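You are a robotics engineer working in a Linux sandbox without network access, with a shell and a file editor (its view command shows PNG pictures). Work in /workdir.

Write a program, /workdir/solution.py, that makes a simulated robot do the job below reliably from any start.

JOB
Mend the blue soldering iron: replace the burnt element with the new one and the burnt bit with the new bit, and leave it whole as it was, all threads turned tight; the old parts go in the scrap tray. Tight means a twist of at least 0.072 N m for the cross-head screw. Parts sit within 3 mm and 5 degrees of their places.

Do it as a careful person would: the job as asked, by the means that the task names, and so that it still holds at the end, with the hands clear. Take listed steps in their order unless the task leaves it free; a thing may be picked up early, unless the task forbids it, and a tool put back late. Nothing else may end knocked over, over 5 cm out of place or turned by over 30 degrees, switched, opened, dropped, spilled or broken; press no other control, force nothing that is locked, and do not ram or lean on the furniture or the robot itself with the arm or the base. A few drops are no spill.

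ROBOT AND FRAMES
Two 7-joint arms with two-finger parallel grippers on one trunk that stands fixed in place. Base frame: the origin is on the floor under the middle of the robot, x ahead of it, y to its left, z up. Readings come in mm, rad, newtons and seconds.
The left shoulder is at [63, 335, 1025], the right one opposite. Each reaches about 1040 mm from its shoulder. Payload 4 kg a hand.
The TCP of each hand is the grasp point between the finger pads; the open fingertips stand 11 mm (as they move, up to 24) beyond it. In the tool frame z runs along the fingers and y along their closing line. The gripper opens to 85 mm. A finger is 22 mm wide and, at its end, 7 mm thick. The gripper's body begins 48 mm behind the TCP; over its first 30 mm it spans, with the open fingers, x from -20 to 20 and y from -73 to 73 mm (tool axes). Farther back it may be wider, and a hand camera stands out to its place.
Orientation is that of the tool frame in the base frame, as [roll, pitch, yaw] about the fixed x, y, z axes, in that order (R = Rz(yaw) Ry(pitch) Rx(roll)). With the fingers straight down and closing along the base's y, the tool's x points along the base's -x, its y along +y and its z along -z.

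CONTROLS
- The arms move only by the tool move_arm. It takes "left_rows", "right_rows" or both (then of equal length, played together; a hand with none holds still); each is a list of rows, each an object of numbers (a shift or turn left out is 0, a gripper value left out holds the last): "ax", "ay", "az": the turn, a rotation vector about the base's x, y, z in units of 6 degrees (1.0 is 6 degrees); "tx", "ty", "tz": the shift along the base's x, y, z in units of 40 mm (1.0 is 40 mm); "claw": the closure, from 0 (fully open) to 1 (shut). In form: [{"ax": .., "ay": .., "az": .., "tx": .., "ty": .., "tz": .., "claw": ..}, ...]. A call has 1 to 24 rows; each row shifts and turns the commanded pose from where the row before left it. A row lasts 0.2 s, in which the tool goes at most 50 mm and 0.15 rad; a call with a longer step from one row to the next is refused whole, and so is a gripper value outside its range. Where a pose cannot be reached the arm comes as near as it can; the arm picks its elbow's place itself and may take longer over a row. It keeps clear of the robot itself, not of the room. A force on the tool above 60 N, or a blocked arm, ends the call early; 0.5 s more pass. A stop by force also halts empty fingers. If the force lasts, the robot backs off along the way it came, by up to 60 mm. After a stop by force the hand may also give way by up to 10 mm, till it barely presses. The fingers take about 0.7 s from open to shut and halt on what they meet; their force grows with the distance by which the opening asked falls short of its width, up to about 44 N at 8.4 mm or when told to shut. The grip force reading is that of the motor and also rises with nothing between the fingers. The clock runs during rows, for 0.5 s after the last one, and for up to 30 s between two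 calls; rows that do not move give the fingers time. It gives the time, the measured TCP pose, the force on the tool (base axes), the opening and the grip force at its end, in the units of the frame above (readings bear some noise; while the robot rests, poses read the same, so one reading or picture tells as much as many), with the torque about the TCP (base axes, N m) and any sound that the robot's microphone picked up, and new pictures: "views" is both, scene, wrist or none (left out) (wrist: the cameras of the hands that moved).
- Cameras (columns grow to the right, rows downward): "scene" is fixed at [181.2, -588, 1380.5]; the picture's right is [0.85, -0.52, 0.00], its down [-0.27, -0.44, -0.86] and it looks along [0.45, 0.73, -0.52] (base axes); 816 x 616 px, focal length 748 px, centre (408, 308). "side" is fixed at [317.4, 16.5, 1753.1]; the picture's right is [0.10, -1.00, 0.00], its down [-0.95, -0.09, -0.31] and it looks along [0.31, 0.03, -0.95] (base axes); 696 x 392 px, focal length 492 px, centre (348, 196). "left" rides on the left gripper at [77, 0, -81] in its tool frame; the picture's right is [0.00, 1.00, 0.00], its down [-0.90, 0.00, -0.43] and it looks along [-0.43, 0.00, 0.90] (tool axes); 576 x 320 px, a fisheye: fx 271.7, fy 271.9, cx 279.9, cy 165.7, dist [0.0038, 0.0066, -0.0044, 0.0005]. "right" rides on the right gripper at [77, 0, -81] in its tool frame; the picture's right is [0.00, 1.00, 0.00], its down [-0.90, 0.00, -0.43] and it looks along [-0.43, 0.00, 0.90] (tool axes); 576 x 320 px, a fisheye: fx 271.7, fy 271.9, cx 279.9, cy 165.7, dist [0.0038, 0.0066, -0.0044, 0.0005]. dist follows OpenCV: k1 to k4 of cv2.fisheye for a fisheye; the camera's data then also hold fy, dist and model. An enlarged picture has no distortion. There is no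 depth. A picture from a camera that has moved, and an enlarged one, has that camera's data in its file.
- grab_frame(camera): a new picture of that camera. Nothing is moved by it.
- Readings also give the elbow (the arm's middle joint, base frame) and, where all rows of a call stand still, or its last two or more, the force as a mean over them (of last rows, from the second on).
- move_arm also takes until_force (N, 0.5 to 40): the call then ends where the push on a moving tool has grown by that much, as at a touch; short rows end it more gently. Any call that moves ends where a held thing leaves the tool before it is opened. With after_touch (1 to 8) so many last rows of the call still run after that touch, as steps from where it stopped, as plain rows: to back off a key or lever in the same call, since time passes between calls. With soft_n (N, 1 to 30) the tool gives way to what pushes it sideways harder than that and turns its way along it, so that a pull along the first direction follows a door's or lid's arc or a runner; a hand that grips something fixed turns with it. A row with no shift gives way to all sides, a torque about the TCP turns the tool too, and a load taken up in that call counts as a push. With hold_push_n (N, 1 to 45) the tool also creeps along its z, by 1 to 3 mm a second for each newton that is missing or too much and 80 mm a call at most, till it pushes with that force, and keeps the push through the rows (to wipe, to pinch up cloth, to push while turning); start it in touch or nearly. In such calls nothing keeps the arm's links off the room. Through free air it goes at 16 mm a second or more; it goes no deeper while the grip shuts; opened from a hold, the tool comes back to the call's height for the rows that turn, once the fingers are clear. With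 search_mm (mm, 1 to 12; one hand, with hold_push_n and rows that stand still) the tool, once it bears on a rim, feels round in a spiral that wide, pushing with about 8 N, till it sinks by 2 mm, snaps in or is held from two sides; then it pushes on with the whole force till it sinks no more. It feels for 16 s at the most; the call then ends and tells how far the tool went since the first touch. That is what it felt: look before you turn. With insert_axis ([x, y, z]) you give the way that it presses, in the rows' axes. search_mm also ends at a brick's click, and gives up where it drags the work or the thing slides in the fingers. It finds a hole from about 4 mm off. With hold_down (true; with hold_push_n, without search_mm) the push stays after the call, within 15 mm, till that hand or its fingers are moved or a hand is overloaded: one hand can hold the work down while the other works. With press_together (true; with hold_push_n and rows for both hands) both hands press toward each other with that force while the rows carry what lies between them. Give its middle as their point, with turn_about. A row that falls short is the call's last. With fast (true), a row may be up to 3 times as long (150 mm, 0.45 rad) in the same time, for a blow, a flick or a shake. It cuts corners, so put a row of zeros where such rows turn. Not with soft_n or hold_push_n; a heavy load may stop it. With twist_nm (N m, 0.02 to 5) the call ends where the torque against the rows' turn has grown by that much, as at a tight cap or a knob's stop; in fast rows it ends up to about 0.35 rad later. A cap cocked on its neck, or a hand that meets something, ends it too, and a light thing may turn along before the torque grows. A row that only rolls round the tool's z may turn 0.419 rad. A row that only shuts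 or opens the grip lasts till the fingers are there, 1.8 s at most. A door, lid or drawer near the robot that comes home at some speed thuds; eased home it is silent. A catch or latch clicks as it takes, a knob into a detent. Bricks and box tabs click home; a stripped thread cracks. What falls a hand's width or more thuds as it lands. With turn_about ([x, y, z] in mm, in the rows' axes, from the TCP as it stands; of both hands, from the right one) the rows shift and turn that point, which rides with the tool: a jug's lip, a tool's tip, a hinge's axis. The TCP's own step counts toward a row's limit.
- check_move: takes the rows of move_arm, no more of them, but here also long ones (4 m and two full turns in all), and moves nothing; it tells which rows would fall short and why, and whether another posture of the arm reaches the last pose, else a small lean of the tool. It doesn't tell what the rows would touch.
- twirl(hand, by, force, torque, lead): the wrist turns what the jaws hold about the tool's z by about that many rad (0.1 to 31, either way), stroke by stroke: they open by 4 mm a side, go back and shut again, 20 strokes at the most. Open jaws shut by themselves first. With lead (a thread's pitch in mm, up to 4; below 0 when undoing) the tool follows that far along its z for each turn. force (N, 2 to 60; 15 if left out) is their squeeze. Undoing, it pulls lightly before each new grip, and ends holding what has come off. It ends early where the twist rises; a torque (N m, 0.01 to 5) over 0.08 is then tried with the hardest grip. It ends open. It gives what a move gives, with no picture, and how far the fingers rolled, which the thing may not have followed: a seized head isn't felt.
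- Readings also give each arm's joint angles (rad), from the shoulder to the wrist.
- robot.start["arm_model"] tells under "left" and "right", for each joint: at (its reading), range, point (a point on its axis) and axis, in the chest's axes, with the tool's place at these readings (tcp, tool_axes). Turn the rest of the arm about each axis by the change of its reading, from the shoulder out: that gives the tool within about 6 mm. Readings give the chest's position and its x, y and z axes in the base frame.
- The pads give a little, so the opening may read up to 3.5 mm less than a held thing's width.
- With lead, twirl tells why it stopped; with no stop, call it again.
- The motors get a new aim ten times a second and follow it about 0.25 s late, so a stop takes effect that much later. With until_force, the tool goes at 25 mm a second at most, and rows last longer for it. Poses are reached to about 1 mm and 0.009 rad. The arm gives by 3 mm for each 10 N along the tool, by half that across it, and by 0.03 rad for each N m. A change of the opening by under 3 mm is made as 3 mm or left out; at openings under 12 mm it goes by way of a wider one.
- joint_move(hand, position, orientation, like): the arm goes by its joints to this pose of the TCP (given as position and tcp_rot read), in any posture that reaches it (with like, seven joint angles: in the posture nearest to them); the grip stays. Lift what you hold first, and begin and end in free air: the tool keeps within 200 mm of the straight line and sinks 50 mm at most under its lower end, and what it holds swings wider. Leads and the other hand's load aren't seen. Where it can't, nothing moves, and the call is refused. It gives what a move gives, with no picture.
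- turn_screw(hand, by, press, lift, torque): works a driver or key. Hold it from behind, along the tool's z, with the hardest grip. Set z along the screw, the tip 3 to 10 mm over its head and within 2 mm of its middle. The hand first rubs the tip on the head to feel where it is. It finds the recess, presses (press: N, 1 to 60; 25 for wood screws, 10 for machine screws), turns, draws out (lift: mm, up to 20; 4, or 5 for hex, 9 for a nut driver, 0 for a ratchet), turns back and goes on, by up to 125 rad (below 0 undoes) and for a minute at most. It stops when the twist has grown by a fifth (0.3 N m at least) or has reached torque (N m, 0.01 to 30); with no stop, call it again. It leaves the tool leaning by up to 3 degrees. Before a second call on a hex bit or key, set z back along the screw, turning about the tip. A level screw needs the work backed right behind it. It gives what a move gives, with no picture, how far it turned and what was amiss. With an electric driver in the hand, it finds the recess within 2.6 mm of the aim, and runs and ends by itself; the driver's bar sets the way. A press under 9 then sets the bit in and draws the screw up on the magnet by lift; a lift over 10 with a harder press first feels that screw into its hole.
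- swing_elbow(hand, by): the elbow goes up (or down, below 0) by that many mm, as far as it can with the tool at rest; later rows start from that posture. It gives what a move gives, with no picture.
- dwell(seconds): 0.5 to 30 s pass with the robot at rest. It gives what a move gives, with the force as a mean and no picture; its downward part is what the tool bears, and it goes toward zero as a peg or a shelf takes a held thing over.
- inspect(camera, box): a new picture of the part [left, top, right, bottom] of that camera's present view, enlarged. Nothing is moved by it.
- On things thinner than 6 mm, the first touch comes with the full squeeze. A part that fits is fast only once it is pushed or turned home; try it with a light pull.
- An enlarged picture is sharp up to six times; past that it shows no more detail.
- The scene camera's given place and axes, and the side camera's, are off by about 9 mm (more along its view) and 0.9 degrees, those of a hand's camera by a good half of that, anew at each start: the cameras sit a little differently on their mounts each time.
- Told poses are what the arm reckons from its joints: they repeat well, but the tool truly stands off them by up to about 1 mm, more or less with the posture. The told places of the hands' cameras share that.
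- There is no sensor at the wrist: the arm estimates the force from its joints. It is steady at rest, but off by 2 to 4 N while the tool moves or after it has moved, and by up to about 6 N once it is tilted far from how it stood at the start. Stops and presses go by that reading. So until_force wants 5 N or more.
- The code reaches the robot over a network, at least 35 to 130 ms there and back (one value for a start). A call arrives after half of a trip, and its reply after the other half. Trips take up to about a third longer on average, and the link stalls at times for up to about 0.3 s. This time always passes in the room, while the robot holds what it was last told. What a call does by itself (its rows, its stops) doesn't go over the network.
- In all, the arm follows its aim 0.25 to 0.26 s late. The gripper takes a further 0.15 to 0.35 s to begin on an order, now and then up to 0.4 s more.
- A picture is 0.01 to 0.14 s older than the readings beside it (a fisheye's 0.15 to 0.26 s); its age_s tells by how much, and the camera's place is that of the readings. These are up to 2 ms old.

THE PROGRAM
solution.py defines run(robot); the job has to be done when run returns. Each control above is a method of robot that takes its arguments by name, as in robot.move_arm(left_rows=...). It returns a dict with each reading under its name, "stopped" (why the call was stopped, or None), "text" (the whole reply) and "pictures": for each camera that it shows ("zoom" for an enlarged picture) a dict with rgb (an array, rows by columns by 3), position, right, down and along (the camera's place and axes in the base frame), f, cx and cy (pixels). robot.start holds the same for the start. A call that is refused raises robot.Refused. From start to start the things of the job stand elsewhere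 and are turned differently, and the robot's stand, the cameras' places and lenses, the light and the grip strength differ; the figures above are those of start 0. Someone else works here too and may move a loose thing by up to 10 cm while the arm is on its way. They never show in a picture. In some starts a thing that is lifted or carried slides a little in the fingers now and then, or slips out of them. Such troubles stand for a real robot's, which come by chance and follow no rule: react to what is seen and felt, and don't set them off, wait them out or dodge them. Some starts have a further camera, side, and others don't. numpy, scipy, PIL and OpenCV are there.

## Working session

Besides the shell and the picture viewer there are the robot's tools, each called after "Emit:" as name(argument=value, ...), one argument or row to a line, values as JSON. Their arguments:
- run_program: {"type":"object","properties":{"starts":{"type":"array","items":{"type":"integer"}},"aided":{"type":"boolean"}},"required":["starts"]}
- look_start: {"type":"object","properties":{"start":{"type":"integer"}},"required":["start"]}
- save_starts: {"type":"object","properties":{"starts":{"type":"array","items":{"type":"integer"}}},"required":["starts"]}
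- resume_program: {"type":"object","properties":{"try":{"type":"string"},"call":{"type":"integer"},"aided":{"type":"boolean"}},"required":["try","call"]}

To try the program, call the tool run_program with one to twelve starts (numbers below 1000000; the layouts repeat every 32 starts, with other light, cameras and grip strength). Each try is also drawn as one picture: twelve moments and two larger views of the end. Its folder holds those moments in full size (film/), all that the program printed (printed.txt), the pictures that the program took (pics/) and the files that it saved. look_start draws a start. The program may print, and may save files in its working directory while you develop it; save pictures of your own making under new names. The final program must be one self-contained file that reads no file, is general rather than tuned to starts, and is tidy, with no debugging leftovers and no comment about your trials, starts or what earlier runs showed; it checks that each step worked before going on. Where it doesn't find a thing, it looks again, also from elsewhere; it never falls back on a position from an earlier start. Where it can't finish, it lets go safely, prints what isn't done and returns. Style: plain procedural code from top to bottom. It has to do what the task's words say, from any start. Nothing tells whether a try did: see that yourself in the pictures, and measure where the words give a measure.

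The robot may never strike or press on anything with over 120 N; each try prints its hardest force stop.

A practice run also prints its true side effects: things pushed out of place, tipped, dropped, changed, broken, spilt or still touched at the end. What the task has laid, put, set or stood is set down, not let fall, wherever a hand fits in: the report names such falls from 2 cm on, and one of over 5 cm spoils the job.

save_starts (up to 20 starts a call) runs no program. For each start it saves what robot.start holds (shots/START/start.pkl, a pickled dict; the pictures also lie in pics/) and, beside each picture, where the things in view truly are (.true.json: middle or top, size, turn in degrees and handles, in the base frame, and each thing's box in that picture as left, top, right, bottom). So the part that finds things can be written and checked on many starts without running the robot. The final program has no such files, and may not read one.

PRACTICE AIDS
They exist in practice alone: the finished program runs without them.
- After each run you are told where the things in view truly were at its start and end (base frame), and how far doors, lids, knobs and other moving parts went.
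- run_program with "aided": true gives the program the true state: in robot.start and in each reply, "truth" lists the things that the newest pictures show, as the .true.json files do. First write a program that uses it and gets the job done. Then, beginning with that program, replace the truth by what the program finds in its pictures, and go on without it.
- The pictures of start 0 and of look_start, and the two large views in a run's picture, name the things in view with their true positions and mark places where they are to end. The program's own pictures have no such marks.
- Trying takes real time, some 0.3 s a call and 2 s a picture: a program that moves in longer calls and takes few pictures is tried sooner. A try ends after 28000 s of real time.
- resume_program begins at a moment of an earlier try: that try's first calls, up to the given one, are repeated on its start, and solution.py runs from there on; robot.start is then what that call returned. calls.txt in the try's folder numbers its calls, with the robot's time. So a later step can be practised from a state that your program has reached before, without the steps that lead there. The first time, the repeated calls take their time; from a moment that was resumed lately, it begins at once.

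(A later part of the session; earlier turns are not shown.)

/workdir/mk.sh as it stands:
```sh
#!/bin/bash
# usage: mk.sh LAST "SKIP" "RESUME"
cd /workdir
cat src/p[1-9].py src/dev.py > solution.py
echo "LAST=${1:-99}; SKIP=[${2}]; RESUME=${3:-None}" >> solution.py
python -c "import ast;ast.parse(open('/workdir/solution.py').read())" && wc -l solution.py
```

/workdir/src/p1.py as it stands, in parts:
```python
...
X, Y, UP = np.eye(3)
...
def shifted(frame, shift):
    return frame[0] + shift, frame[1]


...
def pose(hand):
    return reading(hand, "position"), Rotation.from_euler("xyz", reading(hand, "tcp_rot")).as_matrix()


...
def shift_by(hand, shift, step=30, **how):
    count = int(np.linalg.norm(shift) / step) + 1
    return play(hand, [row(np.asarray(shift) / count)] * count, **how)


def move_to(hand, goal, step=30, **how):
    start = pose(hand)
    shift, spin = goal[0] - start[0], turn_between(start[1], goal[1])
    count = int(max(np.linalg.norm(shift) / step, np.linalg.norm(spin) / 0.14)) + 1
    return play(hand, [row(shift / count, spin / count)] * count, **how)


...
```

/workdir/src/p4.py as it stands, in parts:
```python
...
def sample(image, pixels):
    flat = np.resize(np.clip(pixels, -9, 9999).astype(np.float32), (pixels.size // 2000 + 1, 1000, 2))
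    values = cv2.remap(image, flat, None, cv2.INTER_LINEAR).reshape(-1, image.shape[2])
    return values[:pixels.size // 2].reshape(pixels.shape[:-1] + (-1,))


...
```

```bash
cd /workdir && cat src/p5.py src/p6.py src/p7.py
```

```text
# ---------------------------------------------------------------- calibrating the hands' cameras

def bench_matches(views):
    """Spots of the bench's grain that two views share, as (view, pixels, view, pixels)."""
    sift, found, pairs = cv2.SIFT_create(3000, contrastThreshold=0.005), [], []
    grid = np.dstack(np.meshgrid(np.arange(380, 880.0), np.arange(-650, 650.0), [state["bench"]]))
    for view in views:
        pixels = project(view, grid).astype(np.float32)
        flat = cv2.remap(cv2.cvtColor(view["rgb"], cv2.COLOR_RGB2GRAY), pixels, None, cv2.INTER_LINEAR)
        inside = (pixels > 5).all(2) & (pixels < (570, 350)).all(2)
        keys, marks = sift.detectAndCompute(flat, inside.astype(np.uint8))
        spots = np.array([key.pt for key in keys]).reshape(-1, 2)
        if len(spots) > 15:
            found.append((view, spots, marks, project(view, np.c_[spots, 0 * spots[:, 0]] + grid[0, 0])))
    for a, b in itertools.combinations(found, 2):
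        near = (np.linalg.norm(a[1][:, None] - b[1], axis=2) < 60).astype(np.uint8)
        same = [(m[0].queryIdx, m[0].trainIdx) for m in cv2.BFMatcher().knnMatch(a[2], b[2], 2, mask=near)
                if len(m) == 2 and m[0].distance < 0.7 * m[1].distance]
        if len(same) > 15:
            i, j = np.array(same).T
            good = cv2.findHomography(a[1][i], b[1][j], cv2.RANSAC, 1.0)[1].ravel() > 0
            if good.sum() > 15:
                pairs.append((a[0], a[3][i[good]], b[0], b[3][j[good]]))
    return pairs


def on_level(view, pixels, height):
    eye, ways = camera(view)[0], rays(view, pixels)
    return eye + ways * (height - eye[2]) / ways[..., 2:]


def find_pads(view):
    """Where the middle of the finger pads is seen, in the camera's axes, and where it is, in the tool's."""
    middle = np.array([11, 0, fingertip(view["opening"]) - 20.5])
    frame = join(view["tool"], (middle, np.eye(3)))
    parts = [("pad", shifted(frame, frame[1][:, 1] * s * (view["opening"] / 2 + 4.1))) for s in (-1, 1)]
    found, quality = refine([view], parts, (1.5, 1, 3, 0, 0, 0))
    return place(invert(camera(view)), frame[0] + found[0] - parts[0][1][0]), middle, quality


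def calibrate(hand, views, pad_views):
    """Find how the camera sits on the hand, from the bench's grain and the finger pads; gives the bench's height."""
    pairs, pads = bench_matches(views), []
    if len(pairs) < 3:
        raise Failed("the %s camera could not be calibrated" % hand)

    def misfit(x):
        mount = state["mounts"][hand] = MOUNT[0] + x[:3], about(x[3:6], 1) @ MOUNT[1]
        grain = [(on_level(a, p, x[6]) - on_level(b, q, x[6])).ravel() * (200 / (200 + len(p))) for a, p, b, q in pairs]
        fingers = [np.tile(place(mount, seen) - middle, 100) for seen, middle, quality in pads if quality > 0.35]
        return np.concatenate(grain + fingers + [x[:3] / 3])

    x = np.r_[np.zeros(6), state["bench"]]
    for _ in range(3):
        x = least_squares(misfit, x, loss="soft_l1", f_scale=0.5).x
        misfit(x)
        pads[:] = [find_pads(view) for view in pad_views]
    return x[6]


# ---------------------------------------------------------------- finding the things

SCREWS = {"first screw": 180, "second screw": 300, "third screw": 60}       # their bearings on the iron
# Feet of the parts in their hosts' frames; the iron's origin is the middle of the flange's top.
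ELEMENT_SEAT, BIT_SEAT, SPARE_BIT_SEAT = (0, 0, -12.5), (0, 0, 64), (45, 0, 6)
TIGHT, LOOSE = -9.5, -4.5
WORK_AREA = (620, 0), (215, 520)
OVERVIEWS = ((600, 250, 1100, 170, 5), (500, 230, 1080, 170, 30), (470, 70, 1120, 180, 25), (580, 330, 1080, 90, 25),
             (560, 260, 1090, 20, 0))


def upright(point):
    return np.array(point, float), np.eye(3)


def screw_seat(name, height):
    return upright(22 * heading(SCREWS[name]) + height * UP)


def put_on(name, host, seat):
    things[name], hosts[name] = join(things[host], seat), host


def group(name):
    """The names of a thing's host and of all that sits on it, the host first."""
    host = hosts.get(name, name)
    return [host] + [guest for guest in things if hosts.get(guest) == host]


def parts_of(names):
    return [(kind_of(name), things[name]) for name in names]


def move_group(names, frame):
    things.update(zip(names, [own for _, own in carried(parts_of(names), frame)]))


def overviews(hand, askew=0):
    views = []
    park(other_hand(hand))
    for x, y, z, side, tilt in OVERVIEWS:
        begin_route(hand, [[(np.array([x, y * SIDE[hand], z], float), tool_axes(side * SIDE[hand] + askew, tilt))]], width(hand))
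        views.append(snap(hand, (120, 0, 440, 320)))
    park(hand)
    return views


def survey():
    """Calibrate both cameras and find all the things of the job."""
    views, heights = [], []
    for hand in HANDS:
        own = overviews(hand)
        pad_views = [snap(hand, (130, 180, 430, 320))]
        set_fingers(hand, 8)
        pad_views.append(snap(hand, (230, 180, 330, 280)))
        set_fingers(hand, 85)
        heights.append(calibrate(hand, own, pad_views))
        views += own
    state["bench"] = np.mean(heights)
    guests = {"iron": {"old element": upright(ELEMENT_SEAT), "old bit": upright(BIT_SEAT),
                       **{name: screw_seat(name, TIGHT) for name in SCREWS}},
              "spares": {"new bit": upright(SPARE_BIT_SEAT)}}
    for name in ("iron", "tray", "rack", "spares", "driver", "new element"):
        parts = [(kind_of(name), upright((0, 0, 0)))] + [(kind_of(guest), seat) for guest, seat in guests.get(name, {}).items()]
        frame, quality = search(views, parts, *WORK_AREA)
        if quality < 0.5:
            views += overviews("left", 25) + overviews("right", 25)
            frame, quality = search(views, parts, *WORK_AREA)
        if quality < 0.45:
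            raise Failed("the %s was not found" % name)
        things[name] = frame
        for guest, seat in guests.get(name, {}).items():
            put_on(guest, name, seat)


def sight(hand, name):
    """Measure where a thing's host stands now, from where the hand is; tell whether it was seen."""
    names = group(name)
    parts, shape = parts_of(names), SHAPES[kind_of(names[0])]
    middle = place(parts[0][1], shape["spot"])
    if names[0] == "iron":
        view = look(hand, (middle + things[name][0]) / 2 + 10 * UP, 45 + max(things[name][0][2] - middle[2], 0) * 0.6)
        frame, quality = refine([view], parts, (2, 2, 2, 0, 0, 0.7))
    else:
        view = look(hand, middle, shape["size"] + 70)
        lean = 2 * (parts[0][1][1][2, 2] < 0.9)
        near = refine([view], parts, (2, 2, 2, lean, lean, 10 if "profile" in shape else 2))
        far = search([view], parts, middle[:2], (110, 110))
        frame, quality = far if far[1] > near[1] + 0.05 else near
        if shape is SHAPES["element"] and quality > 0.45:
            frame = refine([view], carried(parts, frame), (0, 0, 0, 0, 0, 30))[0]
    if quality > 0.45:
        move_group(names, frame)
    return view if quality > 0.45 else None


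def seen_at(view, name):
    """Whether a part is seen where it should sit on its host; its pose is brought up to date."""
    frame, quality = refine([view], parts_of([name]), (0.4, 0.4, 1.5, 0.7, 0.7, 2 if kind_of(name) == "element" else 0))
    if quality > 0.3:
        things[name] = frame
    return quality > 0.3


def hunt(name, place_lost):
    """Look for a thing on the bench, first around the place where it was lost, then farther off."""
    hosts.pop(name, None)
    things.setdefault(name, upright(place_lost))
    names = group(name)
    parts, small = parts_of(names), SHAPES[kind_of(name)]["grain"] < 3
    height, stride = (170, 130) if small else (270, 190)
    saved = {each: things.pop(each) for each in names}
    (x, y), (half_x, half_y) = WORK_AREA
    spots = [(a, b) for a in np.arange(x - half_x + 50, x + half_x, stride) for b in np.arange(y - half_y + 50, y + half_y, stride)]
    for spot in [place_lost[:2]] + sorted(spots, key=lambda spot: np.linalg.norm(spot - place_lost[:2])):
        hand, views = HANDS[bool(spot[1] < 0)], []
        park(other_hand(hand))
        for sides in (range(100, 180, 20), range(200, 280, 20)):
            target = np.array([*spot, state["bench"]])
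            routes = [[backed((target, tool_axes(side, 25)), height + more)] for side in sides for more in (0, 60, 130)]
            begin_route(hand, routes, width(hand), extra=np.tile([0, 1, 2], len(sides)))
            views.append(look(hand, target, 200))
        frame, quality = search(views, parts, spot, (stride, stride))
        if quality > 0.5:
            things.update(saved)
            move_group(names, frame)
            park(hand)
            return
    raise Failed("the %s was not found again" % name)


# ---------------------------------------------------------------- taking, carrying and setting down

# Grips as (tilt of the tool against the part's axis, height on the part, where that point lies in the tool frame).
GRIPS = {
    ("screw", "standing"): [(74, 11.5, (-11.7, 0, 22.1)), (66, 11.5, (-11.4, 0, 23.6))],
    ("screw", "lying"): [(90, 11.5, (-11, 0, 21.5))],
    ("bit", "standing"): [(75, 39, (0, 0, 18)), (62, 41, (0, 0, 18))],
    ("bit", "lying"): [(90, 39, (0, 0, 21.5))],
    ("element", "standing"): [(tilt, 32, (0, 0, 15)) for tilt in (70, 58)] + [(80, 65, (0, 0, 15))],
    ("element", "lying"): [(75, 32, (0, 0, 15)), (88, 55, (0, 0, 15))],
    ("driver", "lying"): [(90, 86, (0, 0, 13))],
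}
OPENING = {"screw": 17, "bit": 22, "element": 40, "driver": 42}
DEEPEST = {"screw": 9.5, "bit": 23, "element": 11, "driver": 0}      # how far a part goes into a hole


def grip_pose(frame, toward, tilt, height, spot):
    """The tool's pose for a grip on a round part, with the wrist in the direction toward."""
    axes = frame[1] @ tool_axes(bearing(toward @ frame[1]), tilt)
    return place(frame, (0, 0, height)) - axes @ spot, axes


def stands(frame):
    return frame[1][2, 2] > 0.7


def clear_of_tube(name, frame, tool):
    """A screw on the iron can be reached only from the outside."""
    out = (frame[0] - things["iron"][0])[:2]
    return kind_of(name) != "screw" or np.linalg.norm(out) > 30 or unit(out) @ unit(-tool[1][:2, 2]) > np.cos(np.radians(21))


def ways_to_take(name, grip):
    """Directions for the wrist, and for each the route into the grip and up."""
    frame = things[name]
    towards = [heading(side) for side in range(0, 360, 10)] if stands(frame) else [UP]
    tools = [(toward, grip_pose(frame, toward, *grip)) for toward in towards]
    tools = [(toward, tool) for toward, tool in tools if clear_of_tube(name, frame, tool)]
    return [toward for toward, _ in tools], [[backed(tool, 55), tool, shifted(tool, 30 * UP)] for _, tool in tools]


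def ways_to_set(name, grasp, goals):
    """Numbers and spins of the goals, and for each the route from a look-out into it and away."""
    kind, choices, routes = kind_of(name), [], []
    for number, goal in enumerate(goals):
        spins = range(0, 360, 60 if kind == "element" else 10) if stands(goal) else [bearing(UP @ goal[1]) - bearing(-grasp[1][2])]
        for spin in spins:
            tool = join(spun(goal, spin), invert(grasp))
            if clear_of_tube(name, goal, tool):
                above = shifted(tool, (DEEPEST[kind] + 14 if stands(goal) else 100) * UP)
                aside = -unit(tool[1][:, 2] * (1, 1, 0)) * (75 if kind == "element" else 25) * stands(goal)
                choices.append((number, spin))
                routes.append([shifted(above, aside), above, tool, backed(tool, 45)])
    return choices, routes


def choose_grip(name, goals, hands):
    """The hand and the grip that do best both for taking the thing and for setting it at one of the goals."""
    kind, rated = kind_of(name), []
    for hand in hands:
        for rank, grip in enumerate(GRIPS[kind, "standing" if stands(things[name]) else "lying"]):
            routes = ways_to_take(name, grip)[1]
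            cost = rate_routes(hand, routes, OPENING[kind], [name])[0].min() + 0.4 * rank
            if goals and cost < 15:
                grasp = join(invert(routes[0][1]), things[name])
                cost += rate_routes(hand, ways_to_set(name, grasp, goals)[1], OPENING[kind], [name])[0].min()
            rated.append((cost, hand, grip))
    return min(rated, key=lambda each: each[0])[1:]


def see_grasp(hand, view=None, spread=(1.5, 0.3, 1.5, 0.3, 2, 0.3)):
    """Measure how the held thing lies between the fingers; spread is in the tool's axes. Tell whether it was seen."""
    name, grasp = held[hand]
    shape = SHAPES[kind_of(name)]
    view = view or look(hand, place(join(pose(hand), grasp), shape["spot"]), shape["size"] + 15)
    tool = view["tool"] if view["hand"] == hand else pose(hand)
    parts = [("pivot", join(tool, upright((0, 0, 16)))), (kind_of(name), join(tool, grasp))]
    frame, quality = refine([view], parts, spread)
    if quality > 0.3:
        held[hand] = name, join(invert(tool), carried(parts, frame)[1][1])
    return quality > 0.3


def grip_and_lift(hand, name, tool, spot):
    """Move into the grip, shut the fingers and lift; tell whether the thing came along."""
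    kind = kind_of(name)
    if move_to(hand, backed(tool, 30)) or move_to(hand, backed(tool, 3), step=5, until_force=8):
        return False
    settle(hand, spot, place(tool, spot), 0.7, 3)
    set_fingers(hand, 0)
    if abs(width(hand) - THICKNESS[kind]) > 0.35 * THICKNESS[kind]:
        return False
    frame, host = things.pop(name), hosts.pop(name, None)
    sideways = (place(tool, spot) - place(pose(hand), spot)) @ tool[1][:, 1]
    held[hand] = name, shifted(join(invert(pose(hand)), frame), -sideways * Y)
    if shift_by(hand, (DEEPEST[kind] + 12) * UP, step=4, until_force=20):
        del held[hand]
        things[name] = frame
        hosts.update({name: host} if host else {})
    return hand in held


def take(name, goals=(), hands=HANDS):
    """Find a thing, grip it and lift it clear; gives the hand."""
    kind = kind_of(name)
    for _ in range(6):
        hand, grip = choose_grip(name, goals, hands)
        park(other_hand(hand))
        set_fingers(hand, OPENING[kind])
        towards, routes = ways_to_take(name, grip)
        best = begin_route(hand, routes, OPENING[kind], [name])
        view = sight(hand, name)
        if not view or (name in hosts and not seen_at(view, name)):
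            lost = name if view else group(name)[0]
            hunt(lost, things[lost][0])
            continue
        tool, planned = grip_pose(things[name], towards[best], *grip), routes[best][1]
        if np.linalg.norm(tool[0] - planned[0]) < 10 and np.linalg.norm(turn_between(tool[1], planned[1])) < 0.12:
            if grip_and_lift(hand, name, tool, grip[2]):
                return hand
            set_fingers(hand, OPENING[kind])
            move_to(hand, backed(tool, 55))
    raise Failed("the %s could not be taken" % name)


def lower_into(hand, goal, depth):
    """Put the held part's foot into a hole of that depth, trying a little to each side if it lands on the rim."""
    foot, axes = held[hand][1][0], pose(hand)[1]
    forward, across = unit(axes[:, 2] * (1, 1, 0)), axes[:, 1]
    for off in (0, 1.3 * forward, -1.3 * forward, 1.3 * across, -1.3 * across):
        mouth = goal[0] + depth * UP + off
        for height in (8, 5):
            shift_by(hand, mouth + height * UP - place(pose(hand), foot))
        settle(hand, foot, mouth + 2.5 * UP, 0.6, 3)
        shift_by(hand, -(depth + 6) * UP, step=2, until_force=6)
        short = (place(pose(hand), foot) - goal[0])[2]
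        if 1 < short < depth - 3:
            shift_by(hand, -(short + 4) * UP, step=2, until_force=12, soft_n=3)
            short = (place(pose(hand), foot) - goal[0])[2]
        if short < 2.4:
            return True
        shift_by(hand, (depth - short + 10) * UP, step=4)
    return False


def deliver(hand, host, seats, depth=0):
    """Set the held thing on one of the seats, given in the host's frame, and let go; depth is that of a seat's hole."""
    name = held[hand][0]
    kind = kind_of(name)
    for _ in range(5):
        base = things.get(host, upright((0, 0, 0)))
        choices, routes = ways_to_set(name, held[hand][1], [join(base, seat) for seat in seats])
        number, spin = choices[begin_route(hand, routes, OPENING[kind])]
        if host and not sight(hand, host):
            hunt(host, base[0])
        now = things.get(host, base)
        if np.linalg.norm(now[0] - base[0]) > 10 or np.linalg.norm(turn_between(now[1], base[1])) > 0.1:
            continue
        see_grasp(hand)
        goal = spun(join(now, seats[number]), spin)
        tool = join(goal, invert(held[hand][1]))
        if depth:
            move_to(hand, shifted(tool, (DEEPEST[kind] + 14) * UP))
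            done = lower_into(hand, goal, depth)
        else:
            move_to(hand, shifted(tool, 25 * UP), until_force=10)
            shift_by(hand, -31 * UP, step=3, until_force=6)
            done = (pose(hand)[0] - tool[0])[2] < 14
        if done:
            del held[hand]
            things[name] = goal
            hosts.update({name: host} if host else {})
            set_fingers(hand, OPENING[kind])
            move_to(hand, backed(pose(hand), 55 if depth else 90), step=15)
            return goal
        shift_by(hand, 15 * UP)
    raise Failed("the %s could not be set down" % name)
```

```bash
cd /workdir && cat src/p8.py src/p9.py src/dev.py; cat off.py sh.py; for i in 0 3; do cat runs/021_start$i/log.txt | head -20 | cut -c1-200; done
```

```text
# ---------------------------------------------------------------- the driver

def driver_grip(hand, frame):
    """The right hand takes the driver across its collar, the left one from behind."""
    if hand == "right":
        return grip_pose(frame, UP, *GRIPS["driver", "lying"][0])
    return join(spun(frame, bearing(UP @ frame[1])), upright((0, 0, 43)))


def pass_driver(giver):
    """Hand the driver over to the other hand."""
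    taker, meeting = other_hand(giver), (np.array([450, 30, state["bench"] + 220]), tool_axes(90, 90))
    park(taker)
    set_fingers(taker, 60)
    begin_route(giver, [[driver_grip(giver, meeting)]], width(giver))
    see_grasp(giver, spread=(2, 0.5, 2, 0.5, 2, 0.5))
    frame = join(pose(giver), held[giver][1])
    begin_route(taker, [[backed(driver_grip(taker, frame), 75)]], 60)
    found, quality = refine([look(taker, place(frame, (0, 0, 70)), 90)], [("driver", frame)], (2, 2, 2, 0.7, 0.7, 0))
    frame = found if quality > 0.3 else frame
    tool = driver_grip(taker, frame)
    stopped = move_to(taker, tool, step=8, until_force=10)
    settle(taker, (0, 0, 0), tool[0], 0.8, 2)
    set_fingers(taker, 60 if stopped else 0)
    check_grip(giver)
    if not 20 < width(taker) < 38:
        set_fingers(taker, 60)
        move_to(taker, backed(tool, 75))
        raise Failed("the driver could not be handed over")
    held[taker] = "driver", join(invert(pose(taker)), frame)
    del held[giver]
    set_fingers(giver, 60)
    move_to(giver, backed(pose(giver), 75))
    check_grip(taker)


def driver_tip():
    return place(held["left"][1], (0, 0, 204))


def spin_driver(axis, degrees, rise=0, **how):
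    """Turn the driver about its tip, rising by so much meanwhile; tell whether that was stopped."""
    calls = 1 if how.get("fast") else 3
    count = int(abs(degrees) / 13) + 1
    rows = [row(axis * rise / count / calls, axis * np.radians(degrees) / count / calls)] * count + [row()] * 2
    return any(play("left", rows, turn_about=(pose("left")[1] @ driver_tip()).tolist(), **how) for _ in range(calls))


def take_stations(name, way):
    """The right hand goes to watch a screw from the side, the left one holds the driver over it; gives the axis to turn about."""
    head, iron = place(things[name], (0, 0, 19)), things["iron"][0]
    sides = [bearing(head - iron) + s * a for s in (-1, 1) for a in range(60, 121, 10)]
    watches = [[(head + 10 * UP - tool_axes(side, 78) @ (15, 0, 90), tool_axes(side, 78))] for side in sides]
    side = sides[begin_route("right", watches, width("right"))]
    inward = bearing(chain("left", reading("left", "joint angles")[None])[2][0, 1] - head)
    leans = [(0, np.eye(3))] + [(lean, about(heading(inward + 90 + aside), lean)) for lean in (3, 6) for aside in (-40, 0, 40)]
    leans = [(lean, leant) for lean, leant in leans if np.linalg.norm((head + 80 * leant @ UP - iron)[:2]) > 17.5]
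    options = [(lean, leant, side + roll + more) for lean, leant in leans for roll in (90, 270) for more in (-30, -15, 0, 15, 30)]
    routes = []
    for _, leant, roll in options:
        turns = [leant @ tool_axes(roll + way * quarter, 0) for quarter in (0, 90, 180, 270)]
        routes.append([(head - axes @ driver_tip(), axes) for axes in turns])
        routes[-1].insert(0, shifted(routes[-1][0], 95 * UP))
    best = begin_route("left", routes, width("left"), extra=np.array([0.15 * lean for lean, _, _ in options]))
    return options[best][1] @ UP


def watch(name, offset, spread=(2.5, 0.05, 3, 0.02, 1.5, 0)):
    """See the driver's tip and the screw from the side; gives how high the screw stands over its tight place."""
    view = look("right", place(things[name], (0, 0, 32)), 48)
    view["tool"] = shifted(view["tool"], offset)
    if not see_grasp("left", view, spread) and not see_grasp("left", view, 2.5 * np.array(spread)):
        raise Failed("the driver's tip is not seen")
    seat = join(things["iron"], screw_seat(name, TIGHT))
    frame, quality = refine([view], [("screw", (np.r_[seat[0][:2], things[name][0][2]], seat[1]))], (0.3, 0.3, 1, 0, 0, 0))
    if quality < 0.3:
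        raise Failed("the %s is not seen" % name)
    things[name] = frame
    return (frame[0] - seat[0])[2]


def driver_sits_well():
    position, axes = held["left"][1]
    grip = position + 43 * axes[:, 2]
    return abs(grip[0]) < 6 and -12 < grip[2] < 16 and axes[2, 2] > np.cos(np.radians(4))


def stroke(name, axis, way, **how):
    """One turn of the driver through 270 degrees; gives the twist it ended with and how deep the tip was in the head."""
    head, start = place(things[name], (0, 0, 19)), pose("left")[1]
    shift_by("left", head + 5 * axis - place(pose("left"), driver_tip()))
    settle("left", driver_tip(), head + 2 * axis, 0.8, 3)
    play("left", [row(-4.5 * axis)] * 2 + [row()])
    stopped = spin_driver(axis, 270 * way, 0.6 * way, **how)
    twist = -way * reading("left", "moment") @ axis if stopped else 0
    depth = (head - place(pose("left"), driver_tip())) @ axis
    turned = (way * np.degrees(turn_between(start, pose("left")[1]) @ axis) + 30) % 360 - 30
    shift_by("left", 16 * axis)
    spin_driver(axis, -way * (turned if stopped else 270), fast=True)
    return twist, depth


def drive(name, way):
    """Undo (way 1) or tighten (way -1) a screw; tell whether that is done, or the driver has to be gripped anew."""
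    axis = take_stations(name, way)
    sight("left", "iron")
    shift_by("left", place(things[name], (0, 0, 19)) + 30 * axis - place(pose("left"), driver_tip()), step=10, until_force=8)
    if not sight("left", "iron"):
        raise Failed("the iron is not seen")
    seen, quality = refine([look("right", things["iron"][0] + 10 * UP, 48)], parts_of(group("iron")), (2, 2, 2, 0, 0, 0.3))
    offset = things["iron"][0] - seen[0]
    watch(name, offset)
    shift_by("left", place(things[name], (0, 0, 19)) + 12 * axis - place(pose("left"), driver_tip()))
    spin_driver(axis, 90 * way, fast=True)
    watch(name, offset, (0.05, 1, 0.05, 0.5, 0.02, 0))
    spin_driver(axis, -90 * way, fast=True)
    spare_strokes, twist = 2, 0
    for _ in range(30):
        height = watch(name, offset)
        done = twist > 0.45 and height < 1 if way < 0 else height > 4.2 and spare_strokes == 0
        if done or not driver_sits_well():
            shift_by("left", 95 * UP)
            return done
        if way > 0:
            twist, depth = stroke(name, axis, way, fast=True)
            spare_strokes = max(spare_strokes - (height > 4.2 and depth > 1.5), 0)
        else:
            twist, depth = stroke(name, axis, way, twist_nm=0.5, **({"fast": True} if height > 1.2 else {}))
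    shift_by("left", 95 * UP)
    raise Failed("the %s does not turn" % name)


def drive_all(way):
    """Fetch the driver, undo or tighten the three screws, and put the driver back."""
    take("driver", hands=["right"])
    home = shifted(join(pose("right"), held["right"][1]), -12 * UP)
    pass_driver("right")
    for name in SCREWS:
        for _ in range(4):
            if drive(name, way):
                break
            pass_driver("left")
            pass_driver("right")
    pass_driver("left")
    park("left")
    deliver("right", None, [home])
    park("right")


# ---------------------------------------------------------------- the job

def lying(kind, across, flipped):
    """A part's pose on the tray's floor."""
    tilt, height, _ = SHAPES[kind]["rests"][-1]
    axes = about(UP, 180 * flipped) @ about(Y, tilt)
    return np.array([0, across, 4 + height]) - axes @ (0, 0, SHAPES[kind]["profile"][-1][0] / 2), axes


def carry(name, host, seats, depth=0):
    hand = take(name, [join(things[host], seat) for seat in seats])
    goal = deliver(hand, host, seats, depth)
    view = sight(hand, host)
    if view:
        seen_at(view, name)
    park(hand)


def steps():
    yield "finding the things", survey, ()
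    yield "scrapping the burnt bit", carry, ("old bit", "tray", [lying("bit", -30, flipped) for flipped in (0, 1)])
    yield "undoing the screws", drive_all, (1,)
    for name, x in zip(SCREWS, (-60, -30, 0)):
        yield "taking out the " + name, carry, (name, "rack", [upright((x, 0, 12.5))], 9.5)
    yield "scrapping the burnt element", carry, ("old element", "tray", [lying("element", 14, flipped) for flipped in (0, 1)])
    yield "fitting the new element", carry, ("new element", "iron", [upright(ELEMENT_SEAT)], 10.5)
    for name in reversed(SCREWS):
        yield "putting in the " + name, carry, (name, "iron", [screw_seat(name, LOOSE)], 4.5)
    yield "tightening the screws", drive_all, (-1,)
    yield "fitting the new bit", carry, ("new bit", "iron", [upright(BIT_SEAT)], 22.5)


def run(robot):
    state.update(robot=robot, now=robot.start, arms=robot.start["arm_model"], bench=745.0, mounts=dict.fromkeys(HANDS, MOUNT))
    for title, step, args in steps():
        step(*args)


# ================= development only
import pickle
np.set_printoptions(precision=2, suppress=True, linewidth=200)
TRUE = {}
LOG = []
_call = call
def call(name, **args):
    r = _call(name, **args)
    state['calls'] = state.get('calls', 0) + 1
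    seen = {}
    for t in r.get('truth') or []:
        seen.setdefault(t['name'], []).append(t)
    TRUE.update(seen)
    if r.get('stopped'): print('   STOP', state['calls'], name, r['stopped'][:110])
    extra = [l for l in r['text'].split('\n') if not l.startswith(('left_', 'right_', 'chest', 'time_s', 'stopped', 'truth', 'left joints', 'right joints')) and l.strip()]
    if extra and name not in ('inspect', 'grab_frame'): print('   TEXT', name, [e[:200] for e in extra])
    return r
_snap = snap
def snap(hand, box):
    v = _snap(hand, box)
    v['n'] = state['calls']; v['tag'] = state.get('tag'); v['true'] = {k: list(t) for k, t in TRUE.items()}
    v['things'] = dict(things); v['held'] = dict(held)
    LOG.append(v)
    return v
def say(tag, h):
    print(tag, 'c', state['calls'], 't', state['now']['time_s'], h, pose(h)[0], 'F', reading(h, 'wrist_force'), 'M', reading(h, 'moment'), 'w', width(h), 'q', reading(h, 'joint angles'))
def dump():
    keys = ('hand', 'tool', 'opening', 'f', 'centre', 'rgb', 'n', 'tag', 'true', 'things', 'held')
    pickle.dump(dict(views=[{k: v[k] for k in keys} for v in LOG], true=TRUE, state={k: v for k, v in state.items() if k not in ('robot', 'now')},
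                     now={k: v for k, v in state['now'].items() if k != 'pictures'}, things=things, held=held), open('D.pkl', 'wb'))
_log = open('log.txt', 'w')
def print(*a, **k):
    _log.write(' '.join(str(v) for v in a) + '\n'); _log.flush()
def nearest(name, xy):
    return min(TRUE[name], key=lambda t: np.hypot(*(np.array(t['centre'][:2]) - xy[:2])))
def _fmt(x):
    if isinstance(x, tuple) and len(x) == 2 and isinstance(x[1], np.ndarray) and x[1].shape == (3, 3):
        return '<%s z%s>' % (np.round(x[0], 1), np.round(x[1][:, 2], 3))
    if isinstance(x, dict): return 'view%s' % x.get('n') if 'rgb' in x else str(x)
    if isinstance(x, (list, tuple)): return '(' + ','.join(_fmt(v) for v in x[:4]) + (',..)' if len(x) > 4 else ')')
    if isinstance(x, (float, np.floating)): return '%.2f' % x
    return str(x)
_depth = [0]
def trace(name, after=None, args=True, pre=False):
    f = globals()[name]
    def g(*a, **k):
        if pre: print(' ' * _depth[0] + '>' + name, _fmt(a) if args else '', 'c', state.get('calls'), 't', state['now']['time_s'])
        _depth[0] += 1
        try: r = f(*a, **k)
        finally: _depth[0] -= 1
        if not pre or r is not None or after: print(' ' * _depth[0] + name, _fmt(a) if args and not pre else '', '->', _fmt(r), after(r, *a, **k) if after else '')
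        return r
    globals()[name] = g
FITS = []
_refine = refine
def refine(views, parts, spread):
    r = _refine(views, parts, spread)
    if not state.get('searching') and parts[0][0] != 'pad':
        FITS.append(([v['n'] for v in views], [v['tool'] for v in views], parts, tuple(spread), r, dict(things), {h: (n, join(pose(h), g)) for h, (n, g) in held.items()}))
        print(' ' * _depth[0] + 'fit#%d' % (len(FITS) - 1), 'v', [v['n'] for v in views], [k for k, _ in parts[:2]], 'q %.2f' % r[1], 'd', (r[0][0] - parts[0][1][0]) @ parts[0][1][1], np.degrees(turn_between(parts[0][1][1], r[0][1])) @ parts[0][1][1])
    return r
_search = search
def search(*a):
    state['searching'] = True
    r = _search(*a)
    state['searching'] = False
    print(' ' * _depth[0] + 'search', a[1][0][0], _fmt(r))
    return r
_rate = rate_routes
_begin = begin_route
def begin_route(hand, routes, opening, skip=(), extra=0):
    c, p = _rate(hand, routes, opening, skip); b = int(np.argmin(c + extra))
    if c[b] > 2.5: print(' ' * _depth[0] + 'route', hand, b, 'cost %.1f' % c[b], routes[b][0][0], p[b])
    globals()['rate_routes'] = lambda *a: (c, p)
    try: return _begin(hand, routes, opening, skip, extra)
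    finally: globals()['rate_routes'] = _rate
TN = {'old bit': 'burnt bit', 'old element': 'burnt element', 'driver': 'cross screwdriver'}
def truth(name, p):
    n = 'cross-head screw' if 'screw' in name else TN.get(name, name)
    if n not in TRUE: return ''
    t = nearest(n, p); return 'TRUE %s %s tilt %s yaw %s' % (t['centre'], t.get('foot_top_z'), t.get('tilt'), t.get('yaw'))
def hf(h): return join(pose(h), held[h][1]) if h in held else None
for n in ('take', 'deliver', 'pass_driver', 'drive', 'hunt'): trace(n, pre=True, args=n != 'deliver')
trace('choose_grip', args=False)
trace('grip_and_lift', args=False, after=lambda r, h, *a: 'w %s F %s' % (width(h), reading(h, 'wrist_force')))
trace('lower_into', args=False, after=lambda r, h, g, d: 'foot-goal %s F %s %s' % (hf(h)[0] - g[0], reading(h, 'wrist_force'), truth(held[h][0], g[0])))
trace('stroke', args=False, after=lambda r, n, *a, **k: 't %s q7 %s %s' % (state['now']['time_s'], reading('left', 'joint angles')[6], truth(n, things[n][0])))
trace('watch', args=False, after=lambda r, *a: 'tip %s grip %s' % (driver_tip(), place(held['left'][1], (0, 0, 43))))
_dump = dump
def dump():
    _dump(); pickle.dump(FITS, open('F.pkl', 'wb'))
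def run(robot):
    import traceback, copy
    t0 = time.time()
    state.update(robot=robot, now=robot.start, bench=745.0, mounts=dict.fromkeys(HANDS, MOUNT), calls=0)
    first = 0
    if RESUME:
        first = RESUME[1]; s, a, b, c = pickle.load(open('/workdir/runs/%s/cp%d.pkl' % RESUME, 'rb'))
        state.update(s); things.update(a); hosts.update(b); held.update(c)
    else: state['arms'] = robot.start['arm_model']
    try:
        for k, (title, step, args) in enumerate(steps()):
            if k < first or k in SKIP: continue
            if k > LAST: break
            pickle.dump(({k: v for k, v in state.items() if k not in ('robot', 'now')}, things, hosts, held), open('cp%d.pkl' % k, 'wb'))
            print('=== step', k, title, 'call', state['calls'], 't', state['now']['time_s'], 'real', int(time.time() - t0))
            state['tag'] = 'survey' if k == 0 else str(k)
            step(*args)
        print('=== END call', state['calls'], 't', state['now']['time_s'], 'real', int(time.time() - t0))
        pickle.dump(({k: v for k, v in state.items() if k not in ('robot', 'now')}, things, hosts, held), open('cp%d.pkl' % k, 'wb'))
    except Exception:
        print(traceback.format_exc()[-1500:])
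    dump()
import pickle,os,sys
for p in ('p1','p2','p3','p4','p5','p6'):
    if os.path.exists(f'/workdir/src/{p}.py'): exec(compile(open(f'/workdir/src/{p}.py').read(),p,'exec'))
from sh import sheet
np.set_printoptions(precision=2,suppress=True,linewidth=200)
def load(run,cal=True):
    D=pickle.load(open(f'/workdir/runs/{run}/D.pkl','rb')); V=D['views']; state.clear(); state.update(D['state']); things.clear(); state['now']=D['now']
    if cal and state['mounts']['left'][0][0]==77:
        f=f'/workdir/runs/{run}/cal.pkl'
        if not os.path.exists(f):
            z=[calibrate(h,[v for v in V if v['hand']==h and v['tag']=='survey'],[v for v in V if v['hand']==h and v['tag'] in('open','shut')]) for h in HANDS]
            pickle.dump((state['mounts'],z),open(f,'wb'))
        state['mounts'],z=pickle.load(open(f,'rb')); state['bench']=np.mean(z)
    return V,D
def draw(v,parts,im=None,spacing=1.5,occl=True):
    im=v['rgb'].copy() if im is None else im
    for kind,f in parts:
        P,U,N=[a[0] for a in outline(v,kind,f[0][None],f[1][None],spacing)]
        hid=~N.any(1)
        if occl:
            if kind!='pad': hid|=behind_fingers(v,P)
            for k,g in parts: hid|=behind_part(v,P,k,g)
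        for u in U[~hid]:
            if abs(u).max()<5000: cv2.circle(im,tuple(np.round(u*16).astype(int)),10,(0,255,0),-1,cv2.LINE_AA,4)
    return im
def old(run):
    out=[]
    for e in pickle.load(open(f'/workdir/runs/{run}/D.pkl','rb'))['log']:
        p=e['pic']
        if 'along' not in p or e['hand'] not in HANDS: continue
        A=Rotation.from_matrix(np.array([p[k] for k in('right','down','along')]).T).as_matrix()
        out.append(dict(hand=e['hand'],tool=join((np.array(p['position']),A),invert(MOUNT)),opening=e['w'][e['hand']],f=p['f'],centre=np.array([p['cx'],p['cy']])-.5,rgb=p['rgb'],tag=e['tag'],truth=e['truth']))
    return out
import json,glob
def pics(run,hand,opening):
    out=[]
    for f in sorted(glob.glob(f'/workdir/runs/{run}/pics/*zoom.json')):
        p=json.load(open(f))
        A=Rotation.from_matrix(np.array([p[k] for k in('right','down','along')]).T).as_matrix()
        out.append(dict(hand=hand,tool=join((np.array(p['position']),A),invert(MOUNT)),opening=opening,f=p['f'],centre=np.array([p['cx'],p['cy']])-.5,rgb=cv2.imread(f[:-4]+'png')[...,::-1].copy(),tag=f[-13:-10]))
    return out
def load010(st):
    D=pickle.load(open(f'/workdir/runs/010_start{st}/D.pkl','rb')); V=[]; T={}
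    for (tag,h),s,pics_,truth,*_ in D:
        if tag=='frame': continue
        p=list(pics_.values())[0]; A=Rotation.from_matrix(np.array([p[k] for k in('right','down','along')]).T).as_matrix()
        V.append(dict(hand=h,tool=join((np.array(p['position']),A),invert(MOUNT)),opening=s[h][2],f=p['f'],centre=np.array([p['cx'],p['cy']])-.5,rgb=p['rgb'],tag=tag))
        for t in truth or []: T[t['name']]=[t]
    state.clear(); things.clear(); state.update(bench=745.,mounts={h:MOUNT for h in HANDS})
    f=f'/workdir/runs/010_start{st}/cal.pkl'
    if not os.path.exists(f):
        z=[calibrate(h,[v for v in V if v['hand']==h and v['tag']=='survey'],[v for v in V if v['hand']==h and v['tag'] in('open','shut')]) for h in HANDS]
        pickle.dump((state['mounts'],z),open(f,'wb'))
    state['mounts'],z=pickle.load(open(f,'rb')); state['bench']=np.mean(z)
    return [v for v in V if v['tag']=='survey'],T
def surveys():
    for st in (1,5,8,17,20,27): yield (f'010/{st}',*load010(st))
    for r in sorted(glob.glob('/workdir/runs/02*/D.pkl')):
        V,D=load(r.split('/')[-2]); V=[v for v in V if v['tag']=='survey']
        if len(V)>=8: yield r.split('/')[-2],V[:8],{**D['true'],**V[7]['true']}
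def true_frames(T):
    F={}; I=np.eye(3); C=lambda n:np.array(T[n][0]['centre'],float); Yw=lambda n,a=0:about(UP,T[n][0]['yaw']+a)
    if 'burnt element' in T: F['iron']=np.r_[C('burnt element')[:2],882],I
    if 'screw block' in T: F['rack']=C('screw block')-11*UP,Yw('screw block')
    if 'spares block' in T: F['spares']=C('spares block')-11*UP,Yw('spares block')
    if 'iron scrap' in T: F['tray']=np.r_[T['iron scrap'][0]['top'][:2],740],Yw('iron scrap',90)
    if 'cross screwdriver' in T: R=Yw('cross screwdriver')@about(Y,91.8); F['driver']=C('cross screwdriver')-R[:,2]*102-UP*2,R
    if 'new element' in T and T['new element'][0]['tilt']==0: F['new element']=C('new element')-49*UP,Yw('new element',-30)
    return F
import pickle,sys,cv2,numpy as np
def sheet(ims,cols,w,out='tmp/a.png'):
    ims=[cv2.resize(i,(w,int(w*i.shape[0]/i.shape[1])),interpolation=cv2.INTER_AREA if w<i.shape[1] else cv2.INTER_CUBIC) for i in ims]
    h=max(i.shape[0] for i in ims); S=np.zeros((h*((len(ims)+cols-1)//cols),w*cols,3),np.uint8)
    for k,i in enumerate(ims): S[k//cols*h:k//cols*h+i.shape[0],k%cols*w:k%cols*w+w]=i
    cv2.imwrite(out,S[...,::-1])
if __name__=='__main__':
    V=pickle.load(open(sys.argv[1]+'/D.pkl','rb'))['views']
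    V=eval('V'+sys.argv[4]) if len(sys.argv)>4 else V
    sheet([cv2.putText(v['rgb'].copy(),'%s %s'%(v['n'],v['tag']),(5,25),0,.8,(0,255,0),2) for v in V],int(sys.argv[2]),int(sys.argv[3]))
=== step 0 finding the things call 0 t 0.0 real 0
search iron (<[624.8 120.5 881.6] z[-0. -0.  1.]>,0.72)
search tray (<[ 653.4 -192.3  740.5] z[ 0. -0.  1.]>,0.91)
search rack (<[724.1  -1.7 739.5] z[-0. -0.  1.]>,0.78)
search spares (<[653.8 320.3 737.8] z[-0. -0.  1.]>,0.86)
search driver (<[ 527.1 -227.9  758.2] z[-0.29  0.95 -0.04]>,0.78)
search element (<[552.  212.5 740.3] z[0. 0. 1.]>,0.78)
=== step 1 scrapping the burnt bit call 33 t 76.5 real 144
>take (old bit,(<[ 614.5 -210.8  748.5] z[ 0.95 -0.32 -0.  ]>,<[ 673.2 -230.6  748.5] z[-0.95  0.32  0.  ]>)) c 33 t 76.5
 choose_grip  -> (right,(75,39,(0,0,18))) 
 fit#0 v [36] ['iron', 'element'] q 0.64 d [-2.36  1.18 -3.2 ] [ 0.    0.   -0.01]
 fit#1 v [36] ['bit'] q 0.78 d [0.05 0.03 1.88] [ 0.16  0.45 -0.  ]
 grip_and_lift  -> True w 8.0 F [1.6 1.  2.5]
take  -> right 
>deliver  c 42 t 120.6
 route right 1 cost 14.9 [ 632.15 -216.77  866.56] [ 0.47  0.69  0.33  1.54 -0.11  0.72  2.65]
Traceback (most recent call last):
  File "solution.py", line 1295, in run
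    step(*args)
    ~~~~^^^^^^^
=== step 0 finding the things call 0 t 0.0 real 0
search iron (<[675.7  70.  882.4] z[-0. -0.  1.]>,0.69)
search tray (<[ 731.4 -315.2  735.4] z[ 0. -0.  1.]>,0.94)
search rack (<[ 717.  -123.5  741.3] z[-0. -0.  1.]>,0.97)
search spares (<[678.9 341.3 738.3] z[-0. -0.  1.]>,0.82)
search driver (<[ 497.2 -219.9  759.2] z[ 0.43  0.9  -0.06]>,0.71)
search element (<[550.7 232.  739.7] z[0. 0. 1.]>,0.83)
=== step 1 scrapping the burnt bit call 33 t 75.8 real 142
>take (old bit,(<[ 705.8 -349.9  743.4] z[ 0.99  0.17 -0.  ]>,<[ 767.  -339.7  743.4] z[-0.99 -0.17  0.  ]>)) c 33 t 75.8
 choose_grip  -> (right,(75,39,(0,0,18))) 
 fit#0 v [36] ['iron', 'element'] q 0.67 d [-0.92 -0.15 -1.01] [-0.   -0.    0.19]
 fit#1 v [36] ['bit'] q 0.76 d [0.07 0.07 0.53] [ 0.44 -0.2  -0.  ]
 grip_and_lift  -> True w 7.6 F [-3.4  1.3  0.6]
take  -> right 
>deliver  c 41 t 119.5
 route right 1 cost 71.5 [ 723.45 -346.98  860.04] [-0.52  1.12 -1.16  1.22  1.11  1.14  2.73]
Traceback (most recent call last):
  File "solution.py", line 1295, in run
    step(*args)
    ~~~~^^^^^^^
```

```bash
cd /workdir && python - <<'E'
import re
def sub(f,a,b):
    s=open(f).read(); assert s.count(a)==1,(f,a,s.count(a)); open(f,'w').write(s.replace(a,b))
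sub('src/p4.py',"reshape(pixels.shape[:-1] + (-1,))","reshape(pixels.shape[:-1] + image.shape[2:])")
sub('src/p9.py','''"""A part's pose on the tray's floor."""''','''"""A part's pose just over the tray's floor."""''')
sub('src/p9.py',"4 + height]","14 + height]")
sub('src/p7.py',"""            move_to(hand, shifted(tool, 25 * UP), until_force=10)
            shift_by(hand, -31 * UP, step=3, until_force=6)
            done = (pose(hand)[0] - tool[0])[2] < 14""","""            move_to(hand, shifted(tool, 15 * UP), until_force=10)
            shift_by(hand, -35 * UP, step=3, until_force=6)
            done = (pose(hand)[0] - tool[0])[2] < 6""")
sub('src/p8.py',"held[\"right\"][1]), -12 * UP)","held[\"right\"][1]), -6 * UP)")
E
cat > ed.py <<'E'
def sub(f,a,b):
    f='/workdir/src/'+f+'.py'; s=open(f).read(); assert s.count(a)==1,(f,a,s.count(a)); open(f,'w').write(s.replace(a,b))
E
./mk.sh 2
```

```text
1301 solution.py
```

Emit:
run_program(
  starts=[0,1,2,3],
  aided=true,
)

```text
start 0: the program ran to its end; ended at 211 s after 86 calls; force stops 0; side effects: bay screwdriver is still touched; picture: runs/022_start0/film.png
truly, at the start (base frame, mm): new element middle [552.0, 212.0, 789.0], turned 19.0 degrees; new bit middle [655.0, 275.0, 777.0], turned -89.0 degrees; cross-head screw middle [636.0, 101.0, 882.0], turned -90.0 degrees; cross-head screw middle [603.0, 120.0, 882.0], turned -90.0 degrees; burnt element middle [625.0, 120.0, 918.0], turned -90.0 degrees; burnt bit middle [625.0, 120.0, 977.0], turned -90.0 degrees; iron scrap top [656.0, -192.0, 744.0], turned -108.0 degrees
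truly, at the end (base frame, mm): new element middle [552.0, 212.0, 789.0], turned 19.0 degrees; new bit middle [655.0, 275.0, 777.0], turned -89.0 degrees; cross-head screw middle [636.0, 101.0, 882.0], turned -90.0 degrees; cross-head screw middle [603.0, 120.0, 882.0], turned -90.0 degrees; burnt element middle [625.0, 120.0, 918.0], turned -90.0 degrees; burnt bit middle [662.0, -165.0, 748.0], turned -109.0 degrees; iron scrap top [656.0, -191.0, 744.0], turned -109.0 degrees; cross screwdriver middle [587.0, 125.0, 1021.0], turned -42.0 degrees; screw block middle [726.0, -1.0, 751.0], turned -124.0 degrees; scrap tray middle [656.0, -191.0, 752.0], turned -109.0 degrees; spares block middle [654.0, 320.0, 751.0], turned -89.0 degrees; white mains cord middle [792.0, 292.0, 745.0]; leaflet middle [965.0, 31.0, 873.0], turned -96.0 degrees

start 1: the program ran to its end; ended at 204 s after 85 calls; force stops 0; side effects: bay screwdriver is still touched; picture: runs/022_start1/film.png
truly, at the start (base frame, mm): new element middle [452.0, 423.0, 760.0], turned 107.0 degrees; new bit middle [620.0, 376.0, 777.0], turned -55.0 degrees; cross-head screw middle [586.0, 101.0, 882.0], turned -90.0 degrees; cross-head screw middle [586.0, 139.0, 882.0], turned -90.0 degrees; cross-head screw middle [553.0, 120.0, 882.0], turned -90.0 degrees; burnt element middle [575.0, 120.0, 918.0], turned -90.0 degrees; burnt bit middle [575.0, 120.0, 977.0], turned -90.0 degrees; iron scrap top [585.0, -230.0, 744.0], turned -90.0 degrees
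truly, at the end (base frame, mm): new element middle [452.0, 423.0, 760.0], turned 107.0 degrees; new bit middle [620.0, 376.0, 777.0], turned -55.0 degrees; cross-head screw middle [586.0, 101.0, 882.0], turned -90.0 degrees; cross-head screw middle [586.0, 139.0, 882.0], turned -90.0 degrees; cross-head screw middle [553.0, 120.0, 882.0], turned -90.0 degrees; burnt element middle [575.0, 120.0, 918.0], turned -90.0 degrees; burnt bit middle [585.0, -261.0, 748.0], turned -89.0 degrees; iron scrap top [585.0, -230.0, 744.0], turned -90.0 degrees; cross screwdriver middle [545.0, 122.0, 1019.0], turned -86.0 degrees; screw block middle [699.0, -34.0, 751.0], turned -110.0 degrees; scrap tray middle [585.0, -230.0, 752.0], turned -90.0 degrees; leaflet middle [913.0, 32.0, 873.0], turned -86.0 degrees; white mains cord middle [742.0, 292.0, 745.0]; spares block middle [594.0, 413.0, 751.0], turned -55.0 degrees

start 2: the program ran to its end; ended at 370 s after 169 calls; force stops 0; side effects: bay screwdriver is still touched; picture: runs/022_start2/film.png
truly, at the start (base frame, mm): new element middle [527.0, 131.0, 789.0], turned 70.0 degrees; new bit middle [604.0, 243.0, 777.0], turned -119.0 degrees; cross-head screw middle [636.0, 1.0, 882.0], turned -90.0 degrees; cross-head screw middle [603.0, 20.0, 882.0], turned -90.0 degrees; burnt element middle [625.0, 20.0, 918.0], turned -90.0 degrees; burnt bit middle [625.0, 20.0, 977.0], turned -90.0 degrees; iron scrap top [693.0, -386.0, 744.0], turned -103.0 degrees; cross screwdriver middle [516.0, -214.0, 755.0], turned 99.0 degrees
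truly, at the end (base frame, mm): new element middle [527.0, 131.0, 789.0], turned 70.0 degrees; new bit middle [604.0, 243.0, 777.0], turned -119.0 degrees; cross-head screw middle [636.0, 1.0, 882.0], turned -90.0 degrees; cross-head screw middle [603.0, 20.0, 887.0], turned 16.0 degrees; burnt element middle [625.0, 20.0, 918.0], turned -90.0 degrees; burnt bit middle [690.0, -416.0, 748.0], turned 78.0 degrees; iron scrap top [694.0, -387.0, 744.0], turned -102.0 degrees; cross screwdriver middle [587.0, 25.0, 1102.0], turned -42.0 degrees; screw block middle [739.0, -175.0, 751.0], turned -89.0 degrees; scrap tray middle [694.0, -387.0, 752.0], turned -102.0 degrees; leaflet middle [960.0, -37.0, 873.0], turned -94.0 degrees; white mains cord middle [792.0, 192.0, 745.0]; spares block middle [626.0, 282.0, 751.0], turned -119.0 degrees

start 3: the program ran to its end; ended at 193 s after 78 calls; force stops 0; side effects: bay screwdriver is still touched; picture: runs/022_start3/film.png
truly, at the start (base frame, mm): new element middle [550.0, 232.0, 789.0], turned -80.0 degrees; new bit middle [683.0, 296.0, 777.0], turned -83.0 degrees; cross-head screw middle [686.0, 89.0, 882.0], turned -90.0 degrees; cross-head screw middle [653.0, 70.0, 882.0], turned -90.0 degrees; burnt element middle [675.0, 70.0, 918.0], turned -90.0 degrees; burnt bit middle [675.0, 70.0, 977.0], turned -90.0 degrees; iron scrap top [730.0, -316.0, 744.0], turned -81.0 degrees; cross screwdriver middle [540.0, -126.0, 755.0], turned 65.0 degrees
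truly, at the end (base frame, mm): new element middle [550.0, 232.0, 789.0], turned -80.0 degrees; new bit middle [683.0, 296.0, 777.0], turned -83.0 degrees; cross-head screw middle [686.0, 51.0, 882.0], turned -90.0 degrees; cross-head screw middle [686.0, 89.0, 882.0], turned -90.0 degrees; cross-head screw middle [653.0, 70.0, 882.0], turned -90.0 degrees; burnt element middle [675.0, 70.0, 918.0], turned -90.0 degrees; burnt bit middle [738.0, -350.0, 748.0], turned -80.0 degrees; iron scrap top [731.0, -317.0, 744.0], turned -80.0 degrees; cross screwdriver middle [452.0, -74.0, 961.0], turned -89.0 degrees; screw block middle [717.0, -123.0, 751.0], turned -70.0 degrees; scrap tray middle [731.0, -317.0, 752.0], turned -80.0 degrees; white mains cord middle [842.0, 242.0, 745.0]; spares block middle [678.0, 341.0, 751.0], turned -83.0 degrees; leaflet middle [1015.0, -36.0, 873.0], turned -90.0 degrees
```

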